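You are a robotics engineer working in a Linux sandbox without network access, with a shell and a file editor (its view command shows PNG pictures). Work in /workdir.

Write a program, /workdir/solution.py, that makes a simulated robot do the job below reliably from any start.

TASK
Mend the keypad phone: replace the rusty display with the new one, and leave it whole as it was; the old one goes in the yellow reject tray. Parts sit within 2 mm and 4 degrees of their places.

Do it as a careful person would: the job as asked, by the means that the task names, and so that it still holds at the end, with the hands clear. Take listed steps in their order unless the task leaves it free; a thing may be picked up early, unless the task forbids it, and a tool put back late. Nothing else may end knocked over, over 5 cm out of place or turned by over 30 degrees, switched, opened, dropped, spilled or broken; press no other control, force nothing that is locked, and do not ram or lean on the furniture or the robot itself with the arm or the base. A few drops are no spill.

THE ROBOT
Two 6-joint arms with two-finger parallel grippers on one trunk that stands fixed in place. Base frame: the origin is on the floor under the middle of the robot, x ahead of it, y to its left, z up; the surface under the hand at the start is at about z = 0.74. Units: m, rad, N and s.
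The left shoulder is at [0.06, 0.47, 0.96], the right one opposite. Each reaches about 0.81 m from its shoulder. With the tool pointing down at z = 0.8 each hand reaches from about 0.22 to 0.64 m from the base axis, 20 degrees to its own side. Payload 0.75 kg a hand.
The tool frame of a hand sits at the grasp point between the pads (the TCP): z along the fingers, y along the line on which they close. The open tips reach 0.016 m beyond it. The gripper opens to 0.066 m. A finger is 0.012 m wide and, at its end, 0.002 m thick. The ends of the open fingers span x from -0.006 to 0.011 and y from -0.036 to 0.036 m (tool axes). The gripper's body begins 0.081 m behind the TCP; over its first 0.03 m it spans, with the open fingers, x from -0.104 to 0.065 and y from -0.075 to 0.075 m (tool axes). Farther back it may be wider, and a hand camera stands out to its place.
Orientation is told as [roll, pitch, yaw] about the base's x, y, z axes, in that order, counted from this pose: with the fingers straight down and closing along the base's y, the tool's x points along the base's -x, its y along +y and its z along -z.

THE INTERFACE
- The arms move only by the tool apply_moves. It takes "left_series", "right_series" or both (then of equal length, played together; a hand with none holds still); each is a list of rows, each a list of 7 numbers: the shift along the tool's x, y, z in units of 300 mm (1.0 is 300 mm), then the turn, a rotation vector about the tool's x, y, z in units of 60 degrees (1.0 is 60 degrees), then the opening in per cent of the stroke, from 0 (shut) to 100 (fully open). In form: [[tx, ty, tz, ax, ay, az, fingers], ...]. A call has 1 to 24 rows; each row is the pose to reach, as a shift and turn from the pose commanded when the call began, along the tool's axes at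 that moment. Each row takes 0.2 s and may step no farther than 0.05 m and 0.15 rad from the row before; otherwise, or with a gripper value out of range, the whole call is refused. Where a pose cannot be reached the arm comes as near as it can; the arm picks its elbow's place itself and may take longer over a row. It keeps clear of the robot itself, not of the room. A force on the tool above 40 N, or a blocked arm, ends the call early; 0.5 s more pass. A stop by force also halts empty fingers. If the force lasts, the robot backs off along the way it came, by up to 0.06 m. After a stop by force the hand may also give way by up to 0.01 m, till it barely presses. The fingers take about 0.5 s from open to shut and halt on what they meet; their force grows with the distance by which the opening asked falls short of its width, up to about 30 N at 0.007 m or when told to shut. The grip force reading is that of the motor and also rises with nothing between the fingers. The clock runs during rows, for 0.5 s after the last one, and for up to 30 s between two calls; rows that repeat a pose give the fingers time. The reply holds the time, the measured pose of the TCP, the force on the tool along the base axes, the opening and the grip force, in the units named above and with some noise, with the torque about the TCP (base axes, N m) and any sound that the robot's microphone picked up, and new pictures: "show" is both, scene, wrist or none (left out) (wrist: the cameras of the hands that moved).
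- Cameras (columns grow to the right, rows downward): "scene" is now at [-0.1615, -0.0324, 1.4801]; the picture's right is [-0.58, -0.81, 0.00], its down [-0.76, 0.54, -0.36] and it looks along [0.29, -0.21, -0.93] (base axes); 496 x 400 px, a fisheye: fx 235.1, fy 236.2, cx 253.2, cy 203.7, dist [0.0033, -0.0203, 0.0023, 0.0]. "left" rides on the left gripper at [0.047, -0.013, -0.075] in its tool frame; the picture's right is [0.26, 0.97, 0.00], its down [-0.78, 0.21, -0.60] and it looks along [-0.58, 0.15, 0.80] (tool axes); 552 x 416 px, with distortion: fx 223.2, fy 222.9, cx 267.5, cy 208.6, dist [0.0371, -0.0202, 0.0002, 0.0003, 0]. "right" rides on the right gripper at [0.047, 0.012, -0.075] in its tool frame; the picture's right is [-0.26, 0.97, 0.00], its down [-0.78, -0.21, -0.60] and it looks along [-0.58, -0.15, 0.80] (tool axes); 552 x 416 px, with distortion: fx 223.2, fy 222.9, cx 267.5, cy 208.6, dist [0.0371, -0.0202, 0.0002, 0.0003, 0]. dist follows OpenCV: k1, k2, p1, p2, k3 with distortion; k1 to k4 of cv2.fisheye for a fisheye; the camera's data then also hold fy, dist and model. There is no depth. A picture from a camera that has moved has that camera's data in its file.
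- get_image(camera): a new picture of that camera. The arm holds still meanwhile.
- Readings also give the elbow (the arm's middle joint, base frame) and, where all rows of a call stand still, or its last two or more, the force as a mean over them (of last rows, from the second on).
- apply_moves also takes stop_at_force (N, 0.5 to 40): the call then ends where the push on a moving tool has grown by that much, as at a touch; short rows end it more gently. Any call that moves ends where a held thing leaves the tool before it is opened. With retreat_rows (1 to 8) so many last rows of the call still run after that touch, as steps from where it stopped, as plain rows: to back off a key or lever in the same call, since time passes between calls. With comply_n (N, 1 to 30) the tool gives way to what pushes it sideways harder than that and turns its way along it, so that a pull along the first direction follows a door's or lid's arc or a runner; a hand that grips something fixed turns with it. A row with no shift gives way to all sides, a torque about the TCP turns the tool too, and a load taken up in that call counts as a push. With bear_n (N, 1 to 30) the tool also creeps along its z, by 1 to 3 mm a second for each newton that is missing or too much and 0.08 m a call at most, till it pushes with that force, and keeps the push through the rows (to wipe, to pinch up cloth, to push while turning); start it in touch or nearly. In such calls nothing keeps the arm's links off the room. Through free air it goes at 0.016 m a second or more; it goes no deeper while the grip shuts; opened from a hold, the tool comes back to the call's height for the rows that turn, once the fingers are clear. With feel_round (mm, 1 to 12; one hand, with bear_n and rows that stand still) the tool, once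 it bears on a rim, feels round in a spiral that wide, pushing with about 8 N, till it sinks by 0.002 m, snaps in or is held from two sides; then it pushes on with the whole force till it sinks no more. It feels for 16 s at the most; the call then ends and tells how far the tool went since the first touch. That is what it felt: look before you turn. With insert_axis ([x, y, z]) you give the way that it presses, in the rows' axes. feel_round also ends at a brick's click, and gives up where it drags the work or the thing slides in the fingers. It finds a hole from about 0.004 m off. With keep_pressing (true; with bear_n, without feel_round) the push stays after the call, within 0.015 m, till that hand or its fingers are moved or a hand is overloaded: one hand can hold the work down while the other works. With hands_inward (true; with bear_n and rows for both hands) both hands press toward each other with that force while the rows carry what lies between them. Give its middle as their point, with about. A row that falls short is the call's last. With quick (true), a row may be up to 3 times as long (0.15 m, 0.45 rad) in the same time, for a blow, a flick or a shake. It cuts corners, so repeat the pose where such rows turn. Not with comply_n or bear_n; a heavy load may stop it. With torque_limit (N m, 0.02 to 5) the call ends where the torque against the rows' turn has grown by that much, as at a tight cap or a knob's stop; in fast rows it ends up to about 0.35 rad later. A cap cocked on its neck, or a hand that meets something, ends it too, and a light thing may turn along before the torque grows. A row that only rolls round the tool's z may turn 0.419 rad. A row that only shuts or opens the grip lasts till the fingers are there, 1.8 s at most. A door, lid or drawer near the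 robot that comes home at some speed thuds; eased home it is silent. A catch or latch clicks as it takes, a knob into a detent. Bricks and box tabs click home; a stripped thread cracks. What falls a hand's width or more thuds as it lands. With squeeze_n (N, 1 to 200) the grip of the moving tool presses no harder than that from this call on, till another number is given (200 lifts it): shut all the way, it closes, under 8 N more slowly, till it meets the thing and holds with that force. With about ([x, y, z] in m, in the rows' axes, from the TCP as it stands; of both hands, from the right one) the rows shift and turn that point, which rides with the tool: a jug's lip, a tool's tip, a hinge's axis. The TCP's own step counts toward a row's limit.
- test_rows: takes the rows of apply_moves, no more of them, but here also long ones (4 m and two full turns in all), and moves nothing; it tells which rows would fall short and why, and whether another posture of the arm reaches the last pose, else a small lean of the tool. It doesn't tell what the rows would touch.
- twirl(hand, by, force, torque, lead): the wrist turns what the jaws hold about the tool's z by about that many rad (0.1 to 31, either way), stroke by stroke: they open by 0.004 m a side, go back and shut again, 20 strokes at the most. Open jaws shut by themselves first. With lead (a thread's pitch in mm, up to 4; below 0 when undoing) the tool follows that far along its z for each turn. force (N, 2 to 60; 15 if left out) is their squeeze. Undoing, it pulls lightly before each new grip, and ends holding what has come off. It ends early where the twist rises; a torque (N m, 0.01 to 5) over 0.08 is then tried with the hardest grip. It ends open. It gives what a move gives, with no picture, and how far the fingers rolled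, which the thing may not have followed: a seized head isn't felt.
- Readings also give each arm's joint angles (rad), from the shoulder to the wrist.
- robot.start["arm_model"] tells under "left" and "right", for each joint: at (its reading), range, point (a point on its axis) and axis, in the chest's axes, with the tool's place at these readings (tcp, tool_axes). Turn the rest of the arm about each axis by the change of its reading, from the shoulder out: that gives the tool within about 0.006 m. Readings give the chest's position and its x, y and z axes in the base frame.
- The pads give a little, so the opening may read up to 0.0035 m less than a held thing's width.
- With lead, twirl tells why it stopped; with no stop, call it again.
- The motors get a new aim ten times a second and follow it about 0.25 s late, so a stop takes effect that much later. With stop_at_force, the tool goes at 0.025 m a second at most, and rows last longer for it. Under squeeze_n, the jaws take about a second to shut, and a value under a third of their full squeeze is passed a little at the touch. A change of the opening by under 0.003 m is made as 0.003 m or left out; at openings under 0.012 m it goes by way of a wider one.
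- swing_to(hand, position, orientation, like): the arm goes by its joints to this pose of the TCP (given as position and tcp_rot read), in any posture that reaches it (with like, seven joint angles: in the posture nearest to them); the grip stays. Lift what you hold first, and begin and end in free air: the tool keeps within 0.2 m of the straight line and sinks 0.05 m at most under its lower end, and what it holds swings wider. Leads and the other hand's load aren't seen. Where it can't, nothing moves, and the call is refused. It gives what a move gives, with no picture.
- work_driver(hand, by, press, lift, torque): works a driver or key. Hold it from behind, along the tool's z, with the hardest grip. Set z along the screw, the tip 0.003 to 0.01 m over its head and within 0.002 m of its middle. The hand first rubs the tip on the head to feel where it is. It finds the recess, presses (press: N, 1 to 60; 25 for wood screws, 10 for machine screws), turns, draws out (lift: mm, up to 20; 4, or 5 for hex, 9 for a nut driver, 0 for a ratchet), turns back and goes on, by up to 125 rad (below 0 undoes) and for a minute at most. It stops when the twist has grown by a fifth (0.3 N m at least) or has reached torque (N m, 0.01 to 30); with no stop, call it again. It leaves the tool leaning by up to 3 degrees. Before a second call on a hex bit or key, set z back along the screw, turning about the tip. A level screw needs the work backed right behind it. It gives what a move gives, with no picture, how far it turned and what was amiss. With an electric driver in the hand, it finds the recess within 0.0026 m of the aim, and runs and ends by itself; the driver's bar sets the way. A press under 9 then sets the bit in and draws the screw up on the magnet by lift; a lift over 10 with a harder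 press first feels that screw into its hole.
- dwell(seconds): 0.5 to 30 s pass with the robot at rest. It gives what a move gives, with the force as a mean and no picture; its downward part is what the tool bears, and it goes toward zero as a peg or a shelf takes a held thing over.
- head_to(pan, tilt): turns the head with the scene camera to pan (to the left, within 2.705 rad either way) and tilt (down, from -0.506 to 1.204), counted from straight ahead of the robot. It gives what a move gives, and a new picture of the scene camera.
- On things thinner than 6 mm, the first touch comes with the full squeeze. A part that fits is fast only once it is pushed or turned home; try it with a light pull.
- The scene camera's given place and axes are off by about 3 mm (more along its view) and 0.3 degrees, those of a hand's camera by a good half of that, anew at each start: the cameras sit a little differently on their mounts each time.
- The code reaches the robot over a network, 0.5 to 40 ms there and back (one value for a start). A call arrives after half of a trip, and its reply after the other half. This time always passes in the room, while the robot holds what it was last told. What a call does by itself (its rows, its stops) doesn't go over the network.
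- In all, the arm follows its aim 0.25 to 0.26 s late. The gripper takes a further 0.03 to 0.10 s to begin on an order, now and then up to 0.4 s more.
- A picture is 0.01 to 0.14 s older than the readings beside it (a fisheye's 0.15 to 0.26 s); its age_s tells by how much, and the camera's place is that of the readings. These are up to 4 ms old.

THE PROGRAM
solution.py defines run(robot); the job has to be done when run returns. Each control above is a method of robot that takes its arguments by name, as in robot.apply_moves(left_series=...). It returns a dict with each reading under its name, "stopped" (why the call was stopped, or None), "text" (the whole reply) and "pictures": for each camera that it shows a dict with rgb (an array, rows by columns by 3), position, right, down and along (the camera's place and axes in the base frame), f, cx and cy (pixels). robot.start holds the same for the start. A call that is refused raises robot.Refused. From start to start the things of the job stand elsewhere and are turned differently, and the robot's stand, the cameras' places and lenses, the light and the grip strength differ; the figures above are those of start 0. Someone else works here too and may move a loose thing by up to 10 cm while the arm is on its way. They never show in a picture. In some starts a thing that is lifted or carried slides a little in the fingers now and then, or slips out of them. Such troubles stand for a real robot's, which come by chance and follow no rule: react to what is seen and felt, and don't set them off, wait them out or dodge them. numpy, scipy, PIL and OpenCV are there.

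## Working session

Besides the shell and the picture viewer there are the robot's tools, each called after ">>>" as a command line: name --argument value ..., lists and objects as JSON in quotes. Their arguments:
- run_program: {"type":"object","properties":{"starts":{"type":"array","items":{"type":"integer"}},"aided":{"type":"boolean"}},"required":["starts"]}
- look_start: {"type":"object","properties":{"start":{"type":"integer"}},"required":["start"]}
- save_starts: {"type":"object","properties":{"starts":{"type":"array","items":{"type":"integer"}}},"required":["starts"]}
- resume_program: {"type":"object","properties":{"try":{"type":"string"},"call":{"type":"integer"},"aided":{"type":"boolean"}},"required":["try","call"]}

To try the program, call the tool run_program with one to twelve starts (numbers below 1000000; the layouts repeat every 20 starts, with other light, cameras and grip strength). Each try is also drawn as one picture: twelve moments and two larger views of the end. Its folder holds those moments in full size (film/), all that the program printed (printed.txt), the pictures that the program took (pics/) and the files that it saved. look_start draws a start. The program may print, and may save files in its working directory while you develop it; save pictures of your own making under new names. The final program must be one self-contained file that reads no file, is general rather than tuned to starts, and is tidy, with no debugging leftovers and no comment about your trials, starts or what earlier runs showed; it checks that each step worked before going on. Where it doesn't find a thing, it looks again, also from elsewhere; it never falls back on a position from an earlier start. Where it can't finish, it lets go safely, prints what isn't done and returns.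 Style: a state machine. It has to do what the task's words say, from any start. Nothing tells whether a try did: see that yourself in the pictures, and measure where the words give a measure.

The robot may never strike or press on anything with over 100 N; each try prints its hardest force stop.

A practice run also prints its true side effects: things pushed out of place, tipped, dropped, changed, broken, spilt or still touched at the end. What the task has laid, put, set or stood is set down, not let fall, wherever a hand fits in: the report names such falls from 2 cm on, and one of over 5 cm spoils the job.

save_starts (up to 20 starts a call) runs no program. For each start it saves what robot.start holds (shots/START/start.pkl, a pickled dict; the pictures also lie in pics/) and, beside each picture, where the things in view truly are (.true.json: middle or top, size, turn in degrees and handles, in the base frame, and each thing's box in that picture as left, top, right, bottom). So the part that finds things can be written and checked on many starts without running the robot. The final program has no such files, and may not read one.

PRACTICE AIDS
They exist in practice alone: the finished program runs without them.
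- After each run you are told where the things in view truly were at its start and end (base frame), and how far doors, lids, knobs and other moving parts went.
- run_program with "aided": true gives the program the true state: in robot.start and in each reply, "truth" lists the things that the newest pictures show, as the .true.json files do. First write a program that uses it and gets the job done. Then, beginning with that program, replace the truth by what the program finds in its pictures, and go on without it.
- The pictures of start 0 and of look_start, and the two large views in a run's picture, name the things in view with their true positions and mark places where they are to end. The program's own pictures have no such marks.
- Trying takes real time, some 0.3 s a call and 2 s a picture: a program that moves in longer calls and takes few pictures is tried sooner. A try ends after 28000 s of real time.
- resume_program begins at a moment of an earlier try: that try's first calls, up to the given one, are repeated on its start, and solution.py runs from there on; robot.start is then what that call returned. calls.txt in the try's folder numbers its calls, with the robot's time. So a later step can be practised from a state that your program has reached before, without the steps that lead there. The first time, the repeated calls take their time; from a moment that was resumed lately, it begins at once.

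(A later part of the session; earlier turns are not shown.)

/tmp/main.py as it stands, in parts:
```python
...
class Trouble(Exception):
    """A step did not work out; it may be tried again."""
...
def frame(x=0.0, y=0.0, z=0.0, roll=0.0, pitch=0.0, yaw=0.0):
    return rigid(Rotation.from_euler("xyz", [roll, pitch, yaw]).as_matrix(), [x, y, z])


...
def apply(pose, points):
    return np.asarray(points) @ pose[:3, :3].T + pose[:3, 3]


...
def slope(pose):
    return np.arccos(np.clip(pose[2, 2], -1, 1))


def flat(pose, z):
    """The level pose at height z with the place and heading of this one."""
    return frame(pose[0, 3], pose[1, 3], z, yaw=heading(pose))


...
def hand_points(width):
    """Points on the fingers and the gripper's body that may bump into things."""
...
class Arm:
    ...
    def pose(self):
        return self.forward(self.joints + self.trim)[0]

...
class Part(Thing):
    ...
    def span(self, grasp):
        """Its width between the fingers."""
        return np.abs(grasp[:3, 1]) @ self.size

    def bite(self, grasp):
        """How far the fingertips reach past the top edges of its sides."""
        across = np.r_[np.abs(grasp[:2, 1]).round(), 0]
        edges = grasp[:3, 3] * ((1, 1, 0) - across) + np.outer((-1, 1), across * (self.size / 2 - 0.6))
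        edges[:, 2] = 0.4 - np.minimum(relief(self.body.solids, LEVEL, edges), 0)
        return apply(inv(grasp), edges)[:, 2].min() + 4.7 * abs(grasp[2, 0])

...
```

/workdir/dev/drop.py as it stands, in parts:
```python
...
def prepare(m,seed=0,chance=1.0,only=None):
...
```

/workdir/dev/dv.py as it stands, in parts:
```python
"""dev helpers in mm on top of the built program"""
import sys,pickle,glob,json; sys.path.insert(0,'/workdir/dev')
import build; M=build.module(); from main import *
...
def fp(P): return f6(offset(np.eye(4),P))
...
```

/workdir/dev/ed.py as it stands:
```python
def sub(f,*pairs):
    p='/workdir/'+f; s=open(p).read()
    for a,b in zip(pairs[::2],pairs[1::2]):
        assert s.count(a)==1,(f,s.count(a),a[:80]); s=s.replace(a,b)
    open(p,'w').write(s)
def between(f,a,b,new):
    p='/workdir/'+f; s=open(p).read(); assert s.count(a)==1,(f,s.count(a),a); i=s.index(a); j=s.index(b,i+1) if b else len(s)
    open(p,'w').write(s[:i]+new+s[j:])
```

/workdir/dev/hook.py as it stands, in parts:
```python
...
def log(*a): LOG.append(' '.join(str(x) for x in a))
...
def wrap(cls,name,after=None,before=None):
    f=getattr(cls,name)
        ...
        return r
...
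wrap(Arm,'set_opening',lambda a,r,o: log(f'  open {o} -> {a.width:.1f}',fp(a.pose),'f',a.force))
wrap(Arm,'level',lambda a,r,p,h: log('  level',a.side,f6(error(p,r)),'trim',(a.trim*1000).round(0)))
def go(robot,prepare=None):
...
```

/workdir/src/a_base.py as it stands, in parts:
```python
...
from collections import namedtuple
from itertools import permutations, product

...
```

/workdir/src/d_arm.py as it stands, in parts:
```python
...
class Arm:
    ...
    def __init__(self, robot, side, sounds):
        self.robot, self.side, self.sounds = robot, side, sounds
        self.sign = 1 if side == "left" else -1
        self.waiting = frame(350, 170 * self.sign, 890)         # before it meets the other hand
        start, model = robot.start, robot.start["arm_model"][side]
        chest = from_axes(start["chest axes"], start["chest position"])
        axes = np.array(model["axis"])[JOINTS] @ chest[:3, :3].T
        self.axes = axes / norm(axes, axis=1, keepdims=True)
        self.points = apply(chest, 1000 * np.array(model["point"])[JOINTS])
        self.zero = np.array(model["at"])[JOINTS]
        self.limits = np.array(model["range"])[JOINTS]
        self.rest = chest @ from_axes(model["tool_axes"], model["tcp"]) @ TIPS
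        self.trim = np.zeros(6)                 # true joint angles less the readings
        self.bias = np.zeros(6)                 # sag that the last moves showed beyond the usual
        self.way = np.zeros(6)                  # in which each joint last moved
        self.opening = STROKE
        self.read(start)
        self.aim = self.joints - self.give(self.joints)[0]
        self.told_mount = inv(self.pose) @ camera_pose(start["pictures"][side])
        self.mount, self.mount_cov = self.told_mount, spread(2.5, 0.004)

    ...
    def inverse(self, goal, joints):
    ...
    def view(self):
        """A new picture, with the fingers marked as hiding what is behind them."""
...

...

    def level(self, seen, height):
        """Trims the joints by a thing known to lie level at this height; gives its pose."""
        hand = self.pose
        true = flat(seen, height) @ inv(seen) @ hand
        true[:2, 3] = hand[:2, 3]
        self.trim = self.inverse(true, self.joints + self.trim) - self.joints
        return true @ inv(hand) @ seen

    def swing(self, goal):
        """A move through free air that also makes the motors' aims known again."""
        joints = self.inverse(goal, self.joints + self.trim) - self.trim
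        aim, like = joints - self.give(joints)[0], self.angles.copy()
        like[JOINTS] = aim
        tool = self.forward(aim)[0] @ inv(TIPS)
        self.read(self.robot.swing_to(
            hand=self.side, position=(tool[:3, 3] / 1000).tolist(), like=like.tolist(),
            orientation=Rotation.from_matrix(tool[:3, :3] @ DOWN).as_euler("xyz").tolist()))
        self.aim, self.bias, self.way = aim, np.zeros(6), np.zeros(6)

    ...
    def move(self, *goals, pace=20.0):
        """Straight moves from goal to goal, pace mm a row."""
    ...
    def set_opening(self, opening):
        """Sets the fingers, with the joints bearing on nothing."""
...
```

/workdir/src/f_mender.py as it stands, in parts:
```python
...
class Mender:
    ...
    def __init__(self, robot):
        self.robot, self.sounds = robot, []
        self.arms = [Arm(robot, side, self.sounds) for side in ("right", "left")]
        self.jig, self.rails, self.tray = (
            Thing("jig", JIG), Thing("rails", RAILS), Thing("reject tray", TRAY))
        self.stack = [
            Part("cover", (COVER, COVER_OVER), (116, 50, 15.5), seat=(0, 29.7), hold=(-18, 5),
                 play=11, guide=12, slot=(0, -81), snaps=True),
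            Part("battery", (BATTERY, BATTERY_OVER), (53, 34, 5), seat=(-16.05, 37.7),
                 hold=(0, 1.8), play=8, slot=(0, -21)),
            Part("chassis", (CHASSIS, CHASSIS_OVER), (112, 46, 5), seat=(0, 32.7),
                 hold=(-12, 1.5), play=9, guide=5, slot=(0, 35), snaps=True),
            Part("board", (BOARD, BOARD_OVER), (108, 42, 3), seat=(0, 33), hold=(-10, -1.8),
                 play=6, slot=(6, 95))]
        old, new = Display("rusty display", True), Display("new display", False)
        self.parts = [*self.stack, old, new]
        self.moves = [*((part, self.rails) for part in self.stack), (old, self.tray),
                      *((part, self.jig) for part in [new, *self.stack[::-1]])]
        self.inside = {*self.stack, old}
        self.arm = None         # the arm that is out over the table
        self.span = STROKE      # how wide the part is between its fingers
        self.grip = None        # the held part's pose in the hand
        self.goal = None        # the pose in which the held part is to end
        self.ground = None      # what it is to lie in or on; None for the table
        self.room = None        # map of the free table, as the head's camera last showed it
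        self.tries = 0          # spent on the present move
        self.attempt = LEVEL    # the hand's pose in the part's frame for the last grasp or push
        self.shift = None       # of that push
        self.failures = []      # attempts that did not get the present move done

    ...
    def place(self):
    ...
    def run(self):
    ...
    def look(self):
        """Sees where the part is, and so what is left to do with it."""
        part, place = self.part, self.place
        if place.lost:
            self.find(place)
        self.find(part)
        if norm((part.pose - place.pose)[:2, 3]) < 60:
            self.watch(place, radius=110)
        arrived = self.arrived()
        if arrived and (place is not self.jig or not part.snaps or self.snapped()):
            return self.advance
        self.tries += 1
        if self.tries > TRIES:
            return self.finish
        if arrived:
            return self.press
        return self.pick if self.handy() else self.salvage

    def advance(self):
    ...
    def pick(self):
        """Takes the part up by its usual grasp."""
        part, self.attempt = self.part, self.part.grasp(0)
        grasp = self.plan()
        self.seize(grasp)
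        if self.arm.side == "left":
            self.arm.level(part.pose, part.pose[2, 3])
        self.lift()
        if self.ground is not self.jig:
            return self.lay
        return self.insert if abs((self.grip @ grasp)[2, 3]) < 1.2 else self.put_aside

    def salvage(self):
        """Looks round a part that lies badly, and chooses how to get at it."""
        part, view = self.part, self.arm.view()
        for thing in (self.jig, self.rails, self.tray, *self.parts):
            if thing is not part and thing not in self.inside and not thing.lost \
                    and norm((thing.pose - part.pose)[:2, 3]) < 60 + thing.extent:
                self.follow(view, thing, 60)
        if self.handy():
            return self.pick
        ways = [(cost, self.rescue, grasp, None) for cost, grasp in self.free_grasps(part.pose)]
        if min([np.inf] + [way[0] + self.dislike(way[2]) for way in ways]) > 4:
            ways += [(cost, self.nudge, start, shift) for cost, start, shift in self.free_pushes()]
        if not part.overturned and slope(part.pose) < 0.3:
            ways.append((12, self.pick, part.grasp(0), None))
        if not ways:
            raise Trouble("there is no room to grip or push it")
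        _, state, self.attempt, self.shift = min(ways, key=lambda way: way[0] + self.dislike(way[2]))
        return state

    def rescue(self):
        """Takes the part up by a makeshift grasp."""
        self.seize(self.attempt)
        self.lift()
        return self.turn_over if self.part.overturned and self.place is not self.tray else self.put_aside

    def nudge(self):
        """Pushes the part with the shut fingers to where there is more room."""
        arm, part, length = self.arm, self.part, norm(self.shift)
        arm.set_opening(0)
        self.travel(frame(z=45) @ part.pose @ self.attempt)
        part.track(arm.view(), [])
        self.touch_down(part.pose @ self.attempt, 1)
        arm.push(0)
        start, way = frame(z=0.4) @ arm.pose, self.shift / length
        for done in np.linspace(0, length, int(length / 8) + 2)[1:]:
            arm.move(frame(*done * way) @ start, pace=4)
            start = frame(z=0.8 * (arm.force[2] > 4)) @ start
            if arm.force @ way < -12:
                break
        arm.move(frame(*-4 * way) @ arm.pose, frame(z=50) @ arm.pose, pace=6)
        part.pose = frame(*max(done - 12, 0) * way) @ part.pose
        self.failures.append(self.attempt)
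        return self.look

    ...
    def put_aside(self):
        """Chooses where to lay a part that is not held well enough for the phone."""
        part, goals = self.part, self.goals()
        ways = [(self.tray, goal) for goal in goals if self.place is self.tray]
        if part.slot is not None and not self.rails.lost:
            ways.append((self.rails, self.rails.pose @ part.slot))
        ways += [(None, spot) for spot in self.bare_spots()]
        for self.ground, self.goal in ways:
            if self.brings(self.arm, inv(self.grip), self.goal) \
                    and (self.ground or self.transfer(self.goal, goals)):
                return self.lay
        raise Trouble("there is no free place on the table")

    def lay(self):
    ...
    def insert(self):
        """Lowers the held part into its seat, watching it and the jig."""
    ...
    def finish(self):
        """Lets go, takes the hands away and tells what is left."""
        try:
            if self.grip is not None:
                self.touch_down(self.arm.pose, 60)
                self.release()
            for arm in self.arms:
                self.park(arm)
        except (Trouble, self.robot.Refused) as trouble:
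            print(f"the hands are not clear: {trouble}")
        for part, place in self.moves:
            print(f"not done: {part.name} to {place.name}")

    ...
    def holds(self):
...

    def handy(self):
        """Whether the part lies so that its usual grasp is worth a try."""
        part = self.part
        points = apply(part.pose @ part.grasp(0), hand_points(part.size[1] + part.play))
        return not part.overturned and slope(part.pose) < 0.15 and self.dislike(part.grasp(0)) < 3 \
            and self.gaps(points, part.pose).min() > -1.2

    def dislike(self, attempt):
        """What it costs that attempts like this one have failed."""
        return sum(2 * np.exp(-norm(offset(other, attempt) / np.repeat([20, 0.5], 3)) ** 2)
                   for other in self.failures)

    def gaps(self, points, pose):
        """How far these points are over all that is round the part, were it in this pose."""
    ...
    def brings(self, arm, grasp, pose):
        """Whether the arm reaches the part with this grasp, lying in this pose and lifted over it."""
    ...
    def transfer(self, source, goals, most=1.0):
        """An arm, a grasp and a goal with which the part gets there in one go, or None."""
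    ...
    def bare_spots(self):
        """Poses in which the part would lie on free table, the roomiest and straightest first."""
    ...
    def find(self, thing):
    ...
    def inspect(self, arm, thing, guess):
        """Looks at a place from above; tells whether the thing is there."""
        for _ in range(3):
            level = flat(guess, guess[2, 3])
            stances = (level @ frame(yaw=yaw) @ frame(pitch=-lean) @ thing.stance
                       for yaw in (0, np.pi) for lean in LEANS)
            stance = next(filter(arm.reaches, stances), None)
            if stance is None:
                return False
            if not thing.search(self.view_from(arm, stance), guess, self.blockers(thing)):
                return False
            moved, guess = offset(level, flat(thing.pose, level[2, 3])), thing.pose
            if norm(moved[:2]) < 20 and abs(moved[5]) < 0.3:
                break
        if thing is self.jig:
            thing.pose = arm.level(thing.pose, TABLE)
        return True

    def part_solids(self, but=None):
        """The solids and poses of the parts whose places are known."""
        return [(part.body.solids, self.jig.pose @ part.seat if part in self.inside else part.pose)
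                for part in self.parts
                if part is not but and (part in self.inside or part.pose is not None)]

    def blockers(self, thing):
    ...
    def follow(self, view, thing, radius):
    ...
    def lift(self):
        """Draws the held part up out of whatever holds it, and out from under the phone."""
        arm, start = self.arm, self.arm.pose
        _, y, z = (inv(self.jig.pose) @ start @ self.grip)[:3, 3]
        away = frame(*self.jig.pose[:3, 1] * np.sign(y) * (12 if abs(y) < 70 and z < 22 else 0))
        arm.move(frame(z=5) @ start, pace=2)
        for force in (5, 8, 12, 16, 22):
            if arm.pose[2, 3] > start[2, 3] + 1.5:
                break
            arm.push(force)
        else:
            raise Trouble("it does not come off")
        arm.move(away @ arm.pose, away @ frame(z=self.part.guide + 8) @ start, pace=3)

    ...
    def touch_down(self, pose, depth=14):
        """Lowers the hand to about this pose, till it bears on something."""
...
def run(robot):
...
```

View /workdir/pics/v.png

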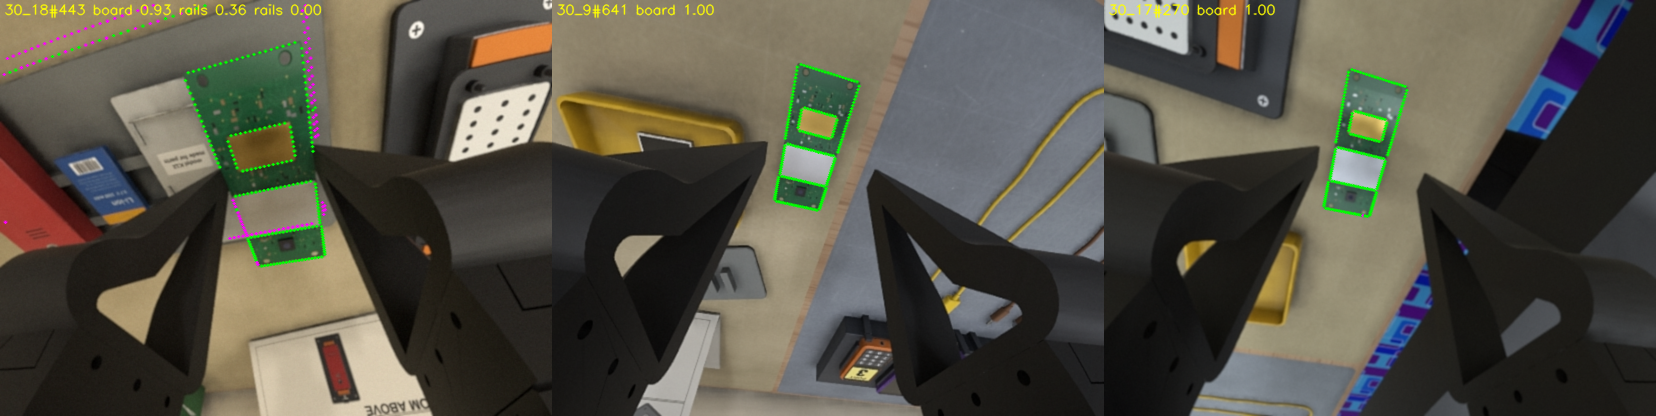

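```bash
cd /workdir && cat > /tmp/e.py <<'E'
import sys; sys.path.insert(0,'/workdir/dev')
from ed import *
between('src/d_arm.py','    def level(self','    def swing','''    def retrim(self, change, seen):
        """Trims the joints so that the hand's pose changes so, but not its place on the table.

        Gives the pose that a thing just seen has then.
        """
        hand = self.pose
        true = change @ hand
        true[:2, 3] = hand[:2, 3]
        self.trim = self.inverse(true, self.joints + self.trim) - self.joints
        return true @ inv(hand) @ seen

    def level(self, seen, height):
        """Trims the joints by a thing known to lie level at this height."""
        return self.retrim(flat(seen, height) @ inv(seen), seen)

    def square(self, run, before, seen):
        """Trims the hand's heading by how a thing seemed to drift while the hand went this run."""
        self.squared = True
        yaw = np.cross(run, (seen - before)[:3, 3])[2] / norm(run) ** 2
        return self.retrim(frame(yaw=yaw if abs(yaw) < 0.2 else 0), seen)

''')
sub('src/d_arm.py',"        self.bias = np.zeros(6)                 # sag","        self.squared = False                    # whether the trim of the heading is known\n        self.bias = np.zeros(6)                 # sag")
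sub('src/f_mender.py',
'''        if thing is self.jig:
            thing.pose = arm.level(thing.pose, TABLE)
        return True
''','''        if thing is self.jig:
            thing.pose = arm.level(thing.pose, TABLE)
        if not arm.squared and thing.score > SURE:
            start, before = arm.pose, thing.pose
            arm.move(frame(y=45 * arm.sign) @ start)
            if not self.follow(arm.view(), thing, 30):
                return False
            thing.pose = arm.square((arm.pose - start)[:3, 3], before, thing.pose)
        return True
''',
'''hold=(-10, -1.8),
                 play=6, slot=(6, 95))''','''hold=(6, -1.8),
                 play=6, slot=(-6, 95))''',
'''        if place.lost:
            self.find(place)
''','''        for thing in (place, self.rails):
            if thing.lost:
                self.find(thing)
''',
"return self.insert if abs((self.grip @ grasp)[2, 3]) < 1.2 else self.put_aside",
"return self.insert if part.bite(inv(self.grip)) > 1 else self.put_aside",
"if not part.overturned and slope(part.pose) < 0.3:","if not self.wrong_side_up() and slope(part.pose) < 0.3:",
"return self.turn_over if self.part.overturned and self.place is not self.tray else self.put_aside",
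"return self.turn_over if self.wrong_side_up() else self.put_aside",
'''            if arm.force @ way < -12:
''','''            if norm((frame(*done * way) @ start - arm.pose)[:2, 3]) > 7:
''',
'''        raise Trouble("there is no free place on the table")
''','''        self.ground, self.goal = None, flat(self.origin, self.origin[2, 3])
        return self.lay
''',
"        self.goal = None        # the pose in which","        self.origin = None      # the pose in which the held part lay\n        self.goal = None        # the pose in which",
'''        arm.set_opening(0)
        if not self.holds():
            raise Trouble("the fingers did not close on it")
''','''        arm.set_opening(0)
        if not self.holds():
            raise Trouble("the fingers did not close on it")
''',
'''        _, y, z = (inv(self.jig.pose) @ start @ self.grip)[:3, 3]
''','''        self.origin = start @ self.grip
        _, y, z = (inv(self.jig.pose) @ self.origin)[:3, 3]
''')
between('src/f_mender.py','    def handy','    def dislike','''    def wrong_side_up(self):
        return self.part.overturned and self.place is not self.tray

    def handy(self):
        """Whether the part lies so that its usual grasp is worth a try."""
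        part, grasp = self.part, self.part.grasp(0)
        points = apply(grasp, hand_points(part.span(grasp) + part.play))
        points[:, 2] = np.maximum(points[:, 2], 1)
        return not self.wrong_side_up() and slope(part.pose) < 0.15 and self.dislike(grasp) < 3 \\
            and self.gaps(apply(part.pose, points), part.pose).min() > -2.5

''')
sub('dev/hook.py',"wrap(Arm,'level'","wrap(Arm,'square',lambda a,r,run,b,s: log('  square',a.side,fp(s),'->',fp(r),'trim',(a.trim*1000).round(0)))\nwrap(Arm,'level'")
E
python3 /tmp/e.py && sed -n '/def put_aside/,/def lay/p' src/f_mender.py
```

```text
    def put_aside(self):
        """Chooses where to lay a part that is not held well enough for the phone."""
        part, goals = self.part, self.goals()
        ways = [(self.tray, goal) for goal in goals if self.place is self.tray]
        if part.slot is not None and not self.rails.lost:
            ways.append((self.rails, self.rails.pose @ part.slot))
        ways += [(None, spot) for spot in self.bare_spots()]
        for self.ground, self.goal in ways:
            if self.brings(self.arm, inv(self.grip), self.goal) \
                    and (self.ground or self.transfer(self.goal, goals)):
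                return self.lay
        self.ground, self.goal = None, flat(self.origin, self.origin[2, 3])
        return self.lay

    def lay(self):
```

```bash
cd /workdir && cat > /tmp/e.py <<'E'
import sys; sys.path.insert(0,'/workdir/dev')
from ed import *
between('src/f_mender.py','    def put_aside','    def lay','''    def put_aside(self):
        """Chooses where to lay a part that is not held well enough for the phone."""
        part, goals = self.part, self.goals()
        ways = [(self.tray, goal) for goal in goals if self.place is self.tray]
        if part.slot is not None and not self.rails.lost:
            ways.append((self.rails, self.rails.pose @ part.slot))
        spots = ((None, spot) for spot in self.bare_spots() if self.transfer(spot, goals))
        for self.ground, self.goal in chain(ways, spots, [(None, self.origin)]):
            if self.brings(self.arm, inv(self.grip), self.goal):
                return self.lay
        raise Trouble("there is no free place to lay it")

''')
sub('src/a_base.py','import permutations','import chain, permutations')
sub('src/f_mender.py',
'''        for thing in (place, self.rails):
            if thing.lost:
                self.find(thing)
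''','''        if place.lost:
            self.find(place)
''',
'''        part, view = self.part, self.arm.view()
        for thing in (self.jig''','''        if self.rails.lost:
            self.find(self.rails)
            self.find(self.part)
        part, view = self.part, self.arm.view()
        for thing in (self.jig''',
'''        self.origin = start @ self.grip
        _, y, z = (inv(self.jig.pose) @ self.origin)[:3, 3]
''','''        _, y, z = (inv(self.jig.pose) @ start @ self.grip)[:3, 3]
''',
'''        if arrived:
            return self.press
''','''        if arrived:
            return self.press
        self.origin = flat(part.pose, part.pose[2, 3])
''',
'''                self.touch_down(self.arm.pose, 60)
''','''                height = (self.arm.pose @ self.grip)[2, 3]
                self.touch_down(frame(z=min(self.part.clear - height, 0)) @ self.arm.pose, 65)
''')
E
python3 /tmp/e.py && cat > solution.py <<'E'
import sys; sys.path.insert(0,'/workdir/dev')
import hook,drop
def run(robot): hook.go(robot,lambda m: drop.prepare(m,seed=1,only=('board','rusty display','new display')))
E
python3 dev/replay.py 30_18:426:board
```

```text
30_18:426:board  0.93 [-78.44 -48.09 5.53 | 3 -18 16] handy False
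  grasps 18 2.6 b2.6 [-46.00 0.00 -1.50 | 0 0 0] 3.0 b2.6 [-32.00 0.00 -1.50 | 0 0 3142]
  pushes 151 2.8 [65.93 0.04 -6.49 | 4 7 113] [-52.   6.  -0.] 3.4 [65.94 0.03 -4.99 | 19 -243 112] [-52.   6.  -0.] 2.7s
```

>>> run_program --starts '[9,12,14,17,18,19]' --aided true

```text
start 9: the program ran to its end; ended at 664 s after 552 calls; force stops 0; side effects: none; picture: runs/031_start9/film.png
truly, at the start (base frame, m): new display middle [0.493, 0.017, 0.757], turned -75.0 degrees; front shell middle [0.435, -0.21, 0.771], turned -90.0 degrees; battery cover middle [0.435, -0.21, 0.778], turned -90.0 degrees; rejects top [0.355, -0.02, 0.744], turned -87.0 degrees; yellow reject tray middle [0.355, -0.02, 0.751], turned -87.0 degrees; parts board middle [0.405, -0.41, 0.747], turned -90.0 degrees; parts board middle [0.493, 0.017, 0.747], turned -74.0 degrees; leaflet middle [0.673, -0.197, 0.873], turned -91.0 degrees; yellow lead middle [0.339, 0.275, 0.742]; orange keypad phone middle [0.596, 0.228, 0.772], turned -90.0 degrees; brown pin plug middle [0.485, 0.372, 0.744], turned -90.0 degrees; purple phone middle [0.617, 0.316, 0.772], turned -90.0 degrees
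truly, at the end (base frame, m): new display middle [0.456, -0.21, 0.771], turned -90.0 degrees; phone board middle [0.486, -0.275, 0.745], turned -92.0 degrees; blue battery middle [0.409, -0.433, 0.758], turned -92.0 degrees; front shell middle [0.435, -0.21, 0.771], turned -90.0 degrees; inner chassis middle [0.411, -0.376, 0.76], turned -92.0 degrees; battery cover middle [0.406, -0.494, 0.763], turned -92.0 degrees; rusty display middle [0.358, -0.019, 0.746], turned 93.0 degrees; rejects top [0.359, -0.02, 0.744], turned -87.0 degrees; parts board middle [0.41, -0.411, 0.747], turned -92.0 degrees; yellow lead middle [0.339, 0.275, 0.742]; green phone middle [0.614, 0.404, 0.772], turned -90.0 degrees; purple phone middle [0.617, 0.316, 0.772], turned -90.0 degrees; orange keypad phone middle [0.596, 0.228, 0.772], turned -90.0 degrees; leaflet middle [0.676, -0.197, 0.873], turned -90.0 degrees; yellow reject tray middle [0.359, -0.02, 0.751], turned -87.0 degrees
board to rails: let fall
rusty display to reject tray: let fall
new display to jig: let fall
board to jig: let fall
board to jig: the fingers do not get round it
board to jig: the fingers do not get round it
board to jig: the fingers do not get round it
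not done: board to jig
not done: chassis to jig
not done: battery to jig
not done: cover to jig

start 12: the program ran to its end; ended at 686 s after 587 calls; force stops 0; side effects: none; picture: runs/031_start12/film.png
truly, at the start (base frame, m): new display middle [0.426, 0.072, 0.757], turned -83.0 degrees; front shell middle [0.385, -0.11, 0.771], turned -90.0 degrees; battery cover middle [0.385, -0.11, 0.778], turned -90.0 degrees; rejects top [0.305, 0.08, 0.744], turned -87.0 degrees; yellow reject tray middle [0.305, 0.08, 0.751], turned -87.0 degrees; parts board middle [0.426, 0.072, 0.747], turned -82.0 degrees; parts board middle [0.355, -0.31, 0.747], turned -90.0 degrees; leaflet middle [0.652, -0.067, 0.873], turned -79.0 degrees; yellow small plug middle [0.431, 0.354, 0.744], turned -90.0 degrees; orange keypad phone middle [0.546, 0.328, 0.772], turned -90.0 degrees; yellow lead middle [0.289, 0.375, 0.742]; yellow wide plug middle [0.431, 0.396, 0.744], turned -90.0 degrees
truly, at the end (base frame, m): new display middle [0.406, -0.11, 0.771], turned -90.0 degrees; phone board middle [0.358, 0.168, 0.742], turned -91.0 degrees; blue battery middle [0.355, -0.339, 0.758], turned -90.0 degrees; front shell middle [0.385, -0.11, 0.771], turned -90.0 degrees; inner chassis middle [0.354, -0.282, 0.76], turned -90.0 degrees; battery cover middle [0.355, -0.399, 0.763], turned -90.0 degrees; rusty display middle [0.305, 0.079, 0.746], turned 0.0 degrees; rejects top [0.305, 0.074, 0.744], turned -89.0 degrees; yellow lead middle [0.289, 0.375, 0.742]; parts board middle [0.354, -0.318, 0.747], turned -90.0 degrees; orange keypad phone middle [0.546, 0.328, 0.772], turned -90.0 degrees; purple phone middle [0.567, 0.416, 0.772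], turned -90.0 degrees; green phone middle [0.564, 0.504, 0.772], turned -90.0 degrees; yellow reject tray middle [0.305, 0.074, 0.751], turned -89.0 degrees; parts board middle [0.426, 0.072, 0.747], turned -82.0 degrees
board to rails: let fall
rusty display to reject tray: let fall
new display to jig: let fall
board to jig: let fall
board to jig: there is no free place to lay it
board to jig: there is no free place to lay it
board to jig: there is no free place to lay it
board to jig: there is no free place to lay it
board to jig: there is no free place to lay it
board to jig: there is no free place to lay it
board to jig: there is no free place to lay it
board to jig: there is no free place to lay it
board to jig: there is no free place to lay it
board to jig: there is no free place to lay it
board to jig: there is no free place to lay it
not done: board to jig
not done: chassis to jig
not done: battery to jig
not done: cover to jig

start 14: the program ran to its end; ended at 644 s after 565 calls; force stops 0; side effects: none; picture: runs/031_start14/film.png
truly, at the start (base frame, m): new display middle [0.431, 0.076, 0.757], turned -97.0 degrees; front shell middle [0.385, -0.11, 0.771], turned -90.0 degrees; battery cover middle [0.385, -0.11, 0.778], turned -90.0 degrees; rejects top [0.305, 0.08, 0.744], turned -87.0 degrees; yellow reject tray middle [0.305, 0.08, 0.751], turned -87.0 degrees; parts board middle [0.431, 0.076, 0.747], turned -96.0 degrees; parts board middle [0.355, -0.31, 0.747], turned -90.0 degrees; leaflet middle [0.643, -0.088, 0.873], turned -95.0 degrees; yellow small plug middle [0.431, 0.354, 0.744], turned -90.0 degrees; orange keypad phone middle [0.546, 0.328, 0.772], turned -90.0 degrees; yellow lead middle [0.289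, 0.375, 0.742]; yellow wide plug middle [0.431, 0.396, 0.744], turned -90.0 degrees
truly, at the end (base frame, m): new display middle [0.431, 0.076, 0.757], turned -97.0 degrees; phone board middle [0.349, -0.216, 0.757], turned -90.0 degrees; blue battery middle [0.356, -0.331, 0.758], turned -90.0 degrees; front shell middle [0.385, -0.11, 0.771], turned -90.0 degrees; inner chassis middle [0.358, -0.274, 0.76], turned -90.0 degrees; battery cover middle [0.355, -0.389, 0.763], turned -90.0 degrees; rusty display middle [0.435, -0.016, 0.742], turned 89.0 degrees; rejects top [0.305, 0.08, 0.744], turned -87.0 degrees; yellow lead middle [0.289, 0.375, 0.742]; parts board middle [0.355, -0.31, 0.747], turned -90.0 degrees; yellow wide plug middle [0.431, 0.396, 0.744], turned -90.0 degrees; yellow small plug middle [0.431, 0.354, 0.744], turned -90.0 degrees; orange keypad phone middle [0.546, 0.328, 0.772], turned -90.0 degrees; purple phone middle [0.567, 0.416, 0.772], turned -90.0 degrees; green phone middle [0.564, 0.504, 0.772], turned -90.0 degrees; yellow reject tray middle [0.305, 0.08, 0.751], turned -87.0 degrees
board to rails: let fall
rusty display to reject tray: the fingers did not close on it
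rusty display to reject tray: let fall
not done: rusty display to reject tray
not done: new display to jig
not done: board to jig
not done: chassis to jig
not done: battery to jig
not done: cover to jig

start 17: the program ran to its end; ended at 742 s after 586 calls; force stops 0; side effects: none; picture: runs/031_start17/film.png
truly, at the start (base frame, m): new display middle [0.474, 0.046, 0.757], turned -89.0 degrees; front shell middle [0.435, -0.06, 0.771], turned -90.0 degrees; battery cover middle [0.435, -0.06, 0.778], turned -90.0 degrees; rejects top [0.355, 0.13, 0.744], turned -87.0 degrees; parts board middle [0.405, -0.26, 0.747], turned -90.0 degrees; yellow reject tray middle [0.355, 0.13, 0.751], turned -87.0 degrees; parts board middle [0.474, 0.046, 0.747], turned -88.0 degrees; leaflet middle [0.701, -0.035, 0.873], turned -84.0 degrees
truly, at the end (base frame, m): new display middle [0.288, 0.03, 0.742], turned -89.0 degrees; phone board middle [0.396, -0.165, 0.757], turned -89.0 degrees; blue battery middle [0.404, -0.287, 0.758], turned -90.0 degrees; front shell middle [0.435, -0.06, 0.771], turned -90.0 degrees; inner chassis middle [0.404, -0.229, 0.76], turned -89.0 degrees; battery cover middle [0.406, -0.346, 0.763], turned -89.0 degrees; rusty display middle [0.358, 0.135, 0.746], turned -87.0 degrees; rejects top [0.356, 0.131, 0.744], turned -87.0 degrees; yellow lead middle [0.339, 0.425, 0.742]; parts board middle [0.403, -0.265, 0.747], turned -90.0 degrees; yellow reject tray middle [0.356, 0.131, 0.751], turned -87.0 degrees; orange keypad phone middle [0.596, 0.378, 0.772], turned -90.0 degrees; purple phone middle [0.617, 0.466, 0.772], turned -90.0 degrees; green phone middle [0.614, 0.554, 0.772], turned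 -90.0 degrees; parts board middle [0.474, 0.046, 0.747], turned -88.0 degrees
board to rails: let fall
rusty display to reject tray: let fall
new display to jig: the left arm does not reach that far
new display to jig: the left arm does not reach that far
not done: new display to jig
not done: board to jig
not done: chassis to jig
not done: battery to jig
not done: cover to jig

start 18: the program ran to its end; ended at 967 s after 897 calls; force stops 0; side effects: none; picture: runs/031_start18/film.png
truly, at the start (base frame, m): new display middle [0.47, -0.003, 0.757], turned -91.0 degrees; front shell middle [0.385, -0.11, 0.771], turned -90.0 degrees; battery cover middle [0.385, -0.11, 0.778], turned -90.0 degrees; rejects top [0.305, 0.08, 0.744], turned -87.0 degrees; yellow reject tray middle [0.305, 0.08, 0.751], turned -87.0 degrees; parts board middle [0.355, -0.31, 0.747], turned -90.0 degrees; parts board middle [0.47, -0.003, 0.747], turned -90.0 degrees; yellow small plug middle [0.431, 0.354, 0.744], turned -90.0 degrees; yellow lead middle [0.289, 0.375, 0.742]; orange keypad phone middle [0.546, 0.328, 0.772], turned -90.0 degrees; yellow wide plug middle [0.431, 0.396, 0.744], turned -90.0 degrees; leaflet middle [0.672, -0.092, 0.873], turned -78.0 degrees
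truly, at the end (base frame, m): new display middle [0.406, -0.11, 0.771], turned -90.0 degrees; phone board middle [0.348, -0.228, 0.757], turned -91.0 degrees; blue battery middle [0.354, -0.344, 0.758], turned -91.0 degrees; front shell middle [0.385, -0.11, 0.771], turned -90.0 degrees; inner chassis middle [0.353, -0.29, 0.76], turned -91.0 degrees; battery cover middle [0.351, -0.403, 0.763], turned -91.0 degrees; rusty display middle [0.305, 0.078, 0.746], turned -87.0 degrees; rejects top [0.305, 0.08, 0.744], turned -87.0 degrees; yellow lead middle [0.289, 0.375, 0.742]; parts board middle [0.353, -0.322, 0.747], turned -91.0 degrees; orange keypad phone middle [0.546, 0.328, 0.772], turned -90.0 degrees; purple phone middle [0.567, 0.416, 0.772], turned -90.0 degrees; green phone middle [0.564, 0.504, 0.772], turned -90.0 degrees; yellow reject tray middle [0.305, 0.08, 0.751], turned -87.0 degrees
board to rails: let fall
board to rails: the fingers do not get round it
board to rails: the fingers do not get round it
rusty display to reject tray: let fall
new display to jig: let fall
board to jig: let fall
board to jig: it does not sink into its seat
not done: board to jig
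not done: chassis to jig
not done: battery to jig
not done: cover to jig

start 19: the program ran to its end; ended at 716 s after 619 calls; force stops 0; side effects: none; picture: runs/031_start19/film.png
truly, at the start (base frame, m): new display middle [0.478, 0.092, 0.757], turned -130.0 degrees; front shell middle [0.385, -0.11, 0.771], turned -90.0 degrees; battery cover middle [0.385, -0.11, 0.778], turned -90.0 degrees; rejects top [0.305, 0.08, 0.744], turned -87.0 degrees; parts board middle [0.355, -0.31, 0.747], turned -90.0 degrees; yellow reject tray middle [0.305, 0.08, 0.751], turned -87.0 degrees; parts board middle [0.478, 0.092, 0.747], turned -129.0 degrees; leaflet middle [0.688, -0.134, 0.873], turned -84.0 degrees; yellow small plug middle [0.431, 0.354, 0.744], turned -90.0 degrees; yellow lead middle [0.289, 0.375, 0.742]; orange keypad phone middle [0.546, 0.328, 0.772], turned -90.0 degrees; yellow wide plug middle [0.43, 0.396, 0.744], turned -90.0 degrees
truly, at the end (base frame, m): new display middle [0.417, 0.0, 0.742], turned -90.0 degrees; phone board middle [0.348, -0.215, 0.757], turned -90.0 degrees; blue battery middle [0.358, -0.331, 0.758], turned -89.0 degrees; front shell middle [0.385, -0.11, 0.771], turned -90.0 degrees; inner chassis middle [0.355, -0.279, 0.76], turned -90.0 degrees; battery cover middle [0.357, -0.394, 0.763], turned -89.0 degrees; rusty display middle [0.304, 0.082, 0.746], turned -41.0 degrees; rejects top [0.305, 0.081, 0.744], turned -87.0 degrees; yellow lead middle [0.289, 0.375, 0.742]; parts board middle [0.356, -0.314, 0.747], turned -89.0 degrees; orange keypad phone middle [0.546, 0.328, 0.772], turned -90.0 degrees; purple phone middle [0.567, 0.416, 0.772], turned -90.0 degrees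; green phone middle [0.564, 0.504, 0.772], turned -90.0 degrees; yellow reject tray middle [0.305, 0.081, 0.751], turned -87.0 degrees; parts board middle [0.478, 0.092, 0.747], turned -129.0 degrees
chassis to rails: the right arm stopped: stopped in row 5 (right hand): the held thing left the tool; the commanded pose is now the measured one
board to rails: let fall
rusty display to reject tray: let fall
new display to jig: the fingers do not get round it
new display to jig: let fall
not done: new display to jig
not done: board to jig
not done: chassis to jig
not done: battery to jig
not done: cover to jig
```

```bash
cd /workdir; python3 dev/sm.py 31; grep -h square runs/031_*/log.txt | cut -c1-150
```

```text
031_9  cov:L bat:L cha:L boa:L[d-56 t14 z0]NSL rus:L[d33 t165 z0^]SL new:LI[d14 t0 z33]Ig boa:I[d-76 t30 z0]NN<fingers do not get round it>#459N<fingers do not get round it>#505NS<fingers do not get round it>#542 END#549 !!!!
031_12  cov:L bat:L cha:L boa:L[d-54 t14 z0]NSL rus:L[d49 t180 z0^]L new:LI[d38 t9 z0]Ig boa:I[d-23 t167 z-1^]NST<there is no free place to lay it>#509<there is no free place to lay it>#512<there is no free place to lay it>#515<there is no free place to lay it>#518<there is no free place to lay it>#521<there is no free place to lay it>#524<there is no free place to lay it>#527<there is no free place to lay it>#530<there is no free place to lay it>#533<there is no free place to lay it>#536<there is no free place to lay it> END#539 !!!!
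031_14  cov:L bat:L cha:L boa:L[d-29 t15 z0]NSL rus:<fingers did not close on it>#237L[d28 t169 z0^]SLSLSLSLSLSLSLSL END#562 !!!!!!
031_17  cov:L bat:L cha:L boa:L[d-23 t178 z6^]STLL rus:L[d22 t9 z0]L new:<left arm does not reach that far>#342<left arm does not reach that far>#354SLSLSLSLSLSLSLSL END#583 !!!!!
031_18  cov:L bat:L cha:L boa:L[d-12 t10 z33]S<fingers do not get round it>#147S<fingers do not get round it>#163SL rus:L[d56 t11 z0]SLL new:I[d17 t10 z29]SLIg boa:I[d-48 t12 z0]NSLIgggg<it does not sink into its seat>#681LSLSLSLSLSLSL END#894 !!!!
031_19  cov:L bat:L cha:L<SLIP>#105 boa:L[d-54 t12 z0]NSL rus:L[d74 t0 z0]L new:L<fingers do not get round it>#364I[d10 t0 z30]SLSLSLSLSLSLSL END#616 !!!!!
  square right [387.88 -117.04 765.45 | -23 10 -36] -> [386.39 -115.88 765.45 | -23 10 -0] trim [  0.   0.  -1.   0.   0. -36.]
  square left [307.83 80.32 736.70 | 14 52 29] -> [309.61 81.85 736.70 | 13 52 74] trim [-0. -0.  1.  0. -0. 45.]
  square right [382.41 -100.06 773.22 | 37 -2 22] -> [382.97 -100.28 773.22 | 37 -2 11] trim [-0. -0.  0. -0. -0. 12.]
  square left [306.65 88.95 735.63 | 30 110 52] -> [308.28 89.92 735.63 | 28 110 92] trim [-0. -0.  0. -0. -0. 40.]
  square right [430.40 -61.03 770.10 | 18 51 6] -> [430.87 -61.22 770.10 | 18 51 -6] trim [-0. -0.  0.  0. -0. 12.]
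  square left [281.48 -26.03 736.43 | -31 21 -1577] -> [286.75 -26.25 736.43 | -31 20 -1501] trim [-0.  0. -1. -0.  1. 76.]
  square right [383.78 -112.54 770.19 | 15 68 -130] -> [379.35 -110.32 770.19 | 11 69 -7] trim [   1.    1.   -1.   -0.    0. -122.]
  square left [303.63 79.42 738.89 | -4 107 69] -> [303.57 79.39 738.89 | -4 107 67] trim [ 0.  0. -0. -0.  0. -1.]
  square right [388.16 -111.39 767.54 | -9 -9 -49] -> [386.24 -110.33 767.54 | -8 -10 0] trim [  0.   0.  -1.   0.   0. -49.]
  square left [308.76 84.81 735.55 | 39 19 11] -> [311.30 86.23 735.55 | 38 20 72] trim [-0. -1.  1. -0. -1. 61.]
  square right [431.32 -210.24 770.70 | 19 53 -35] -> [429.88 -209.60 770.70 | 18 53 -2] trim [  0.   0.  -0.   0.   0. -33.]
```

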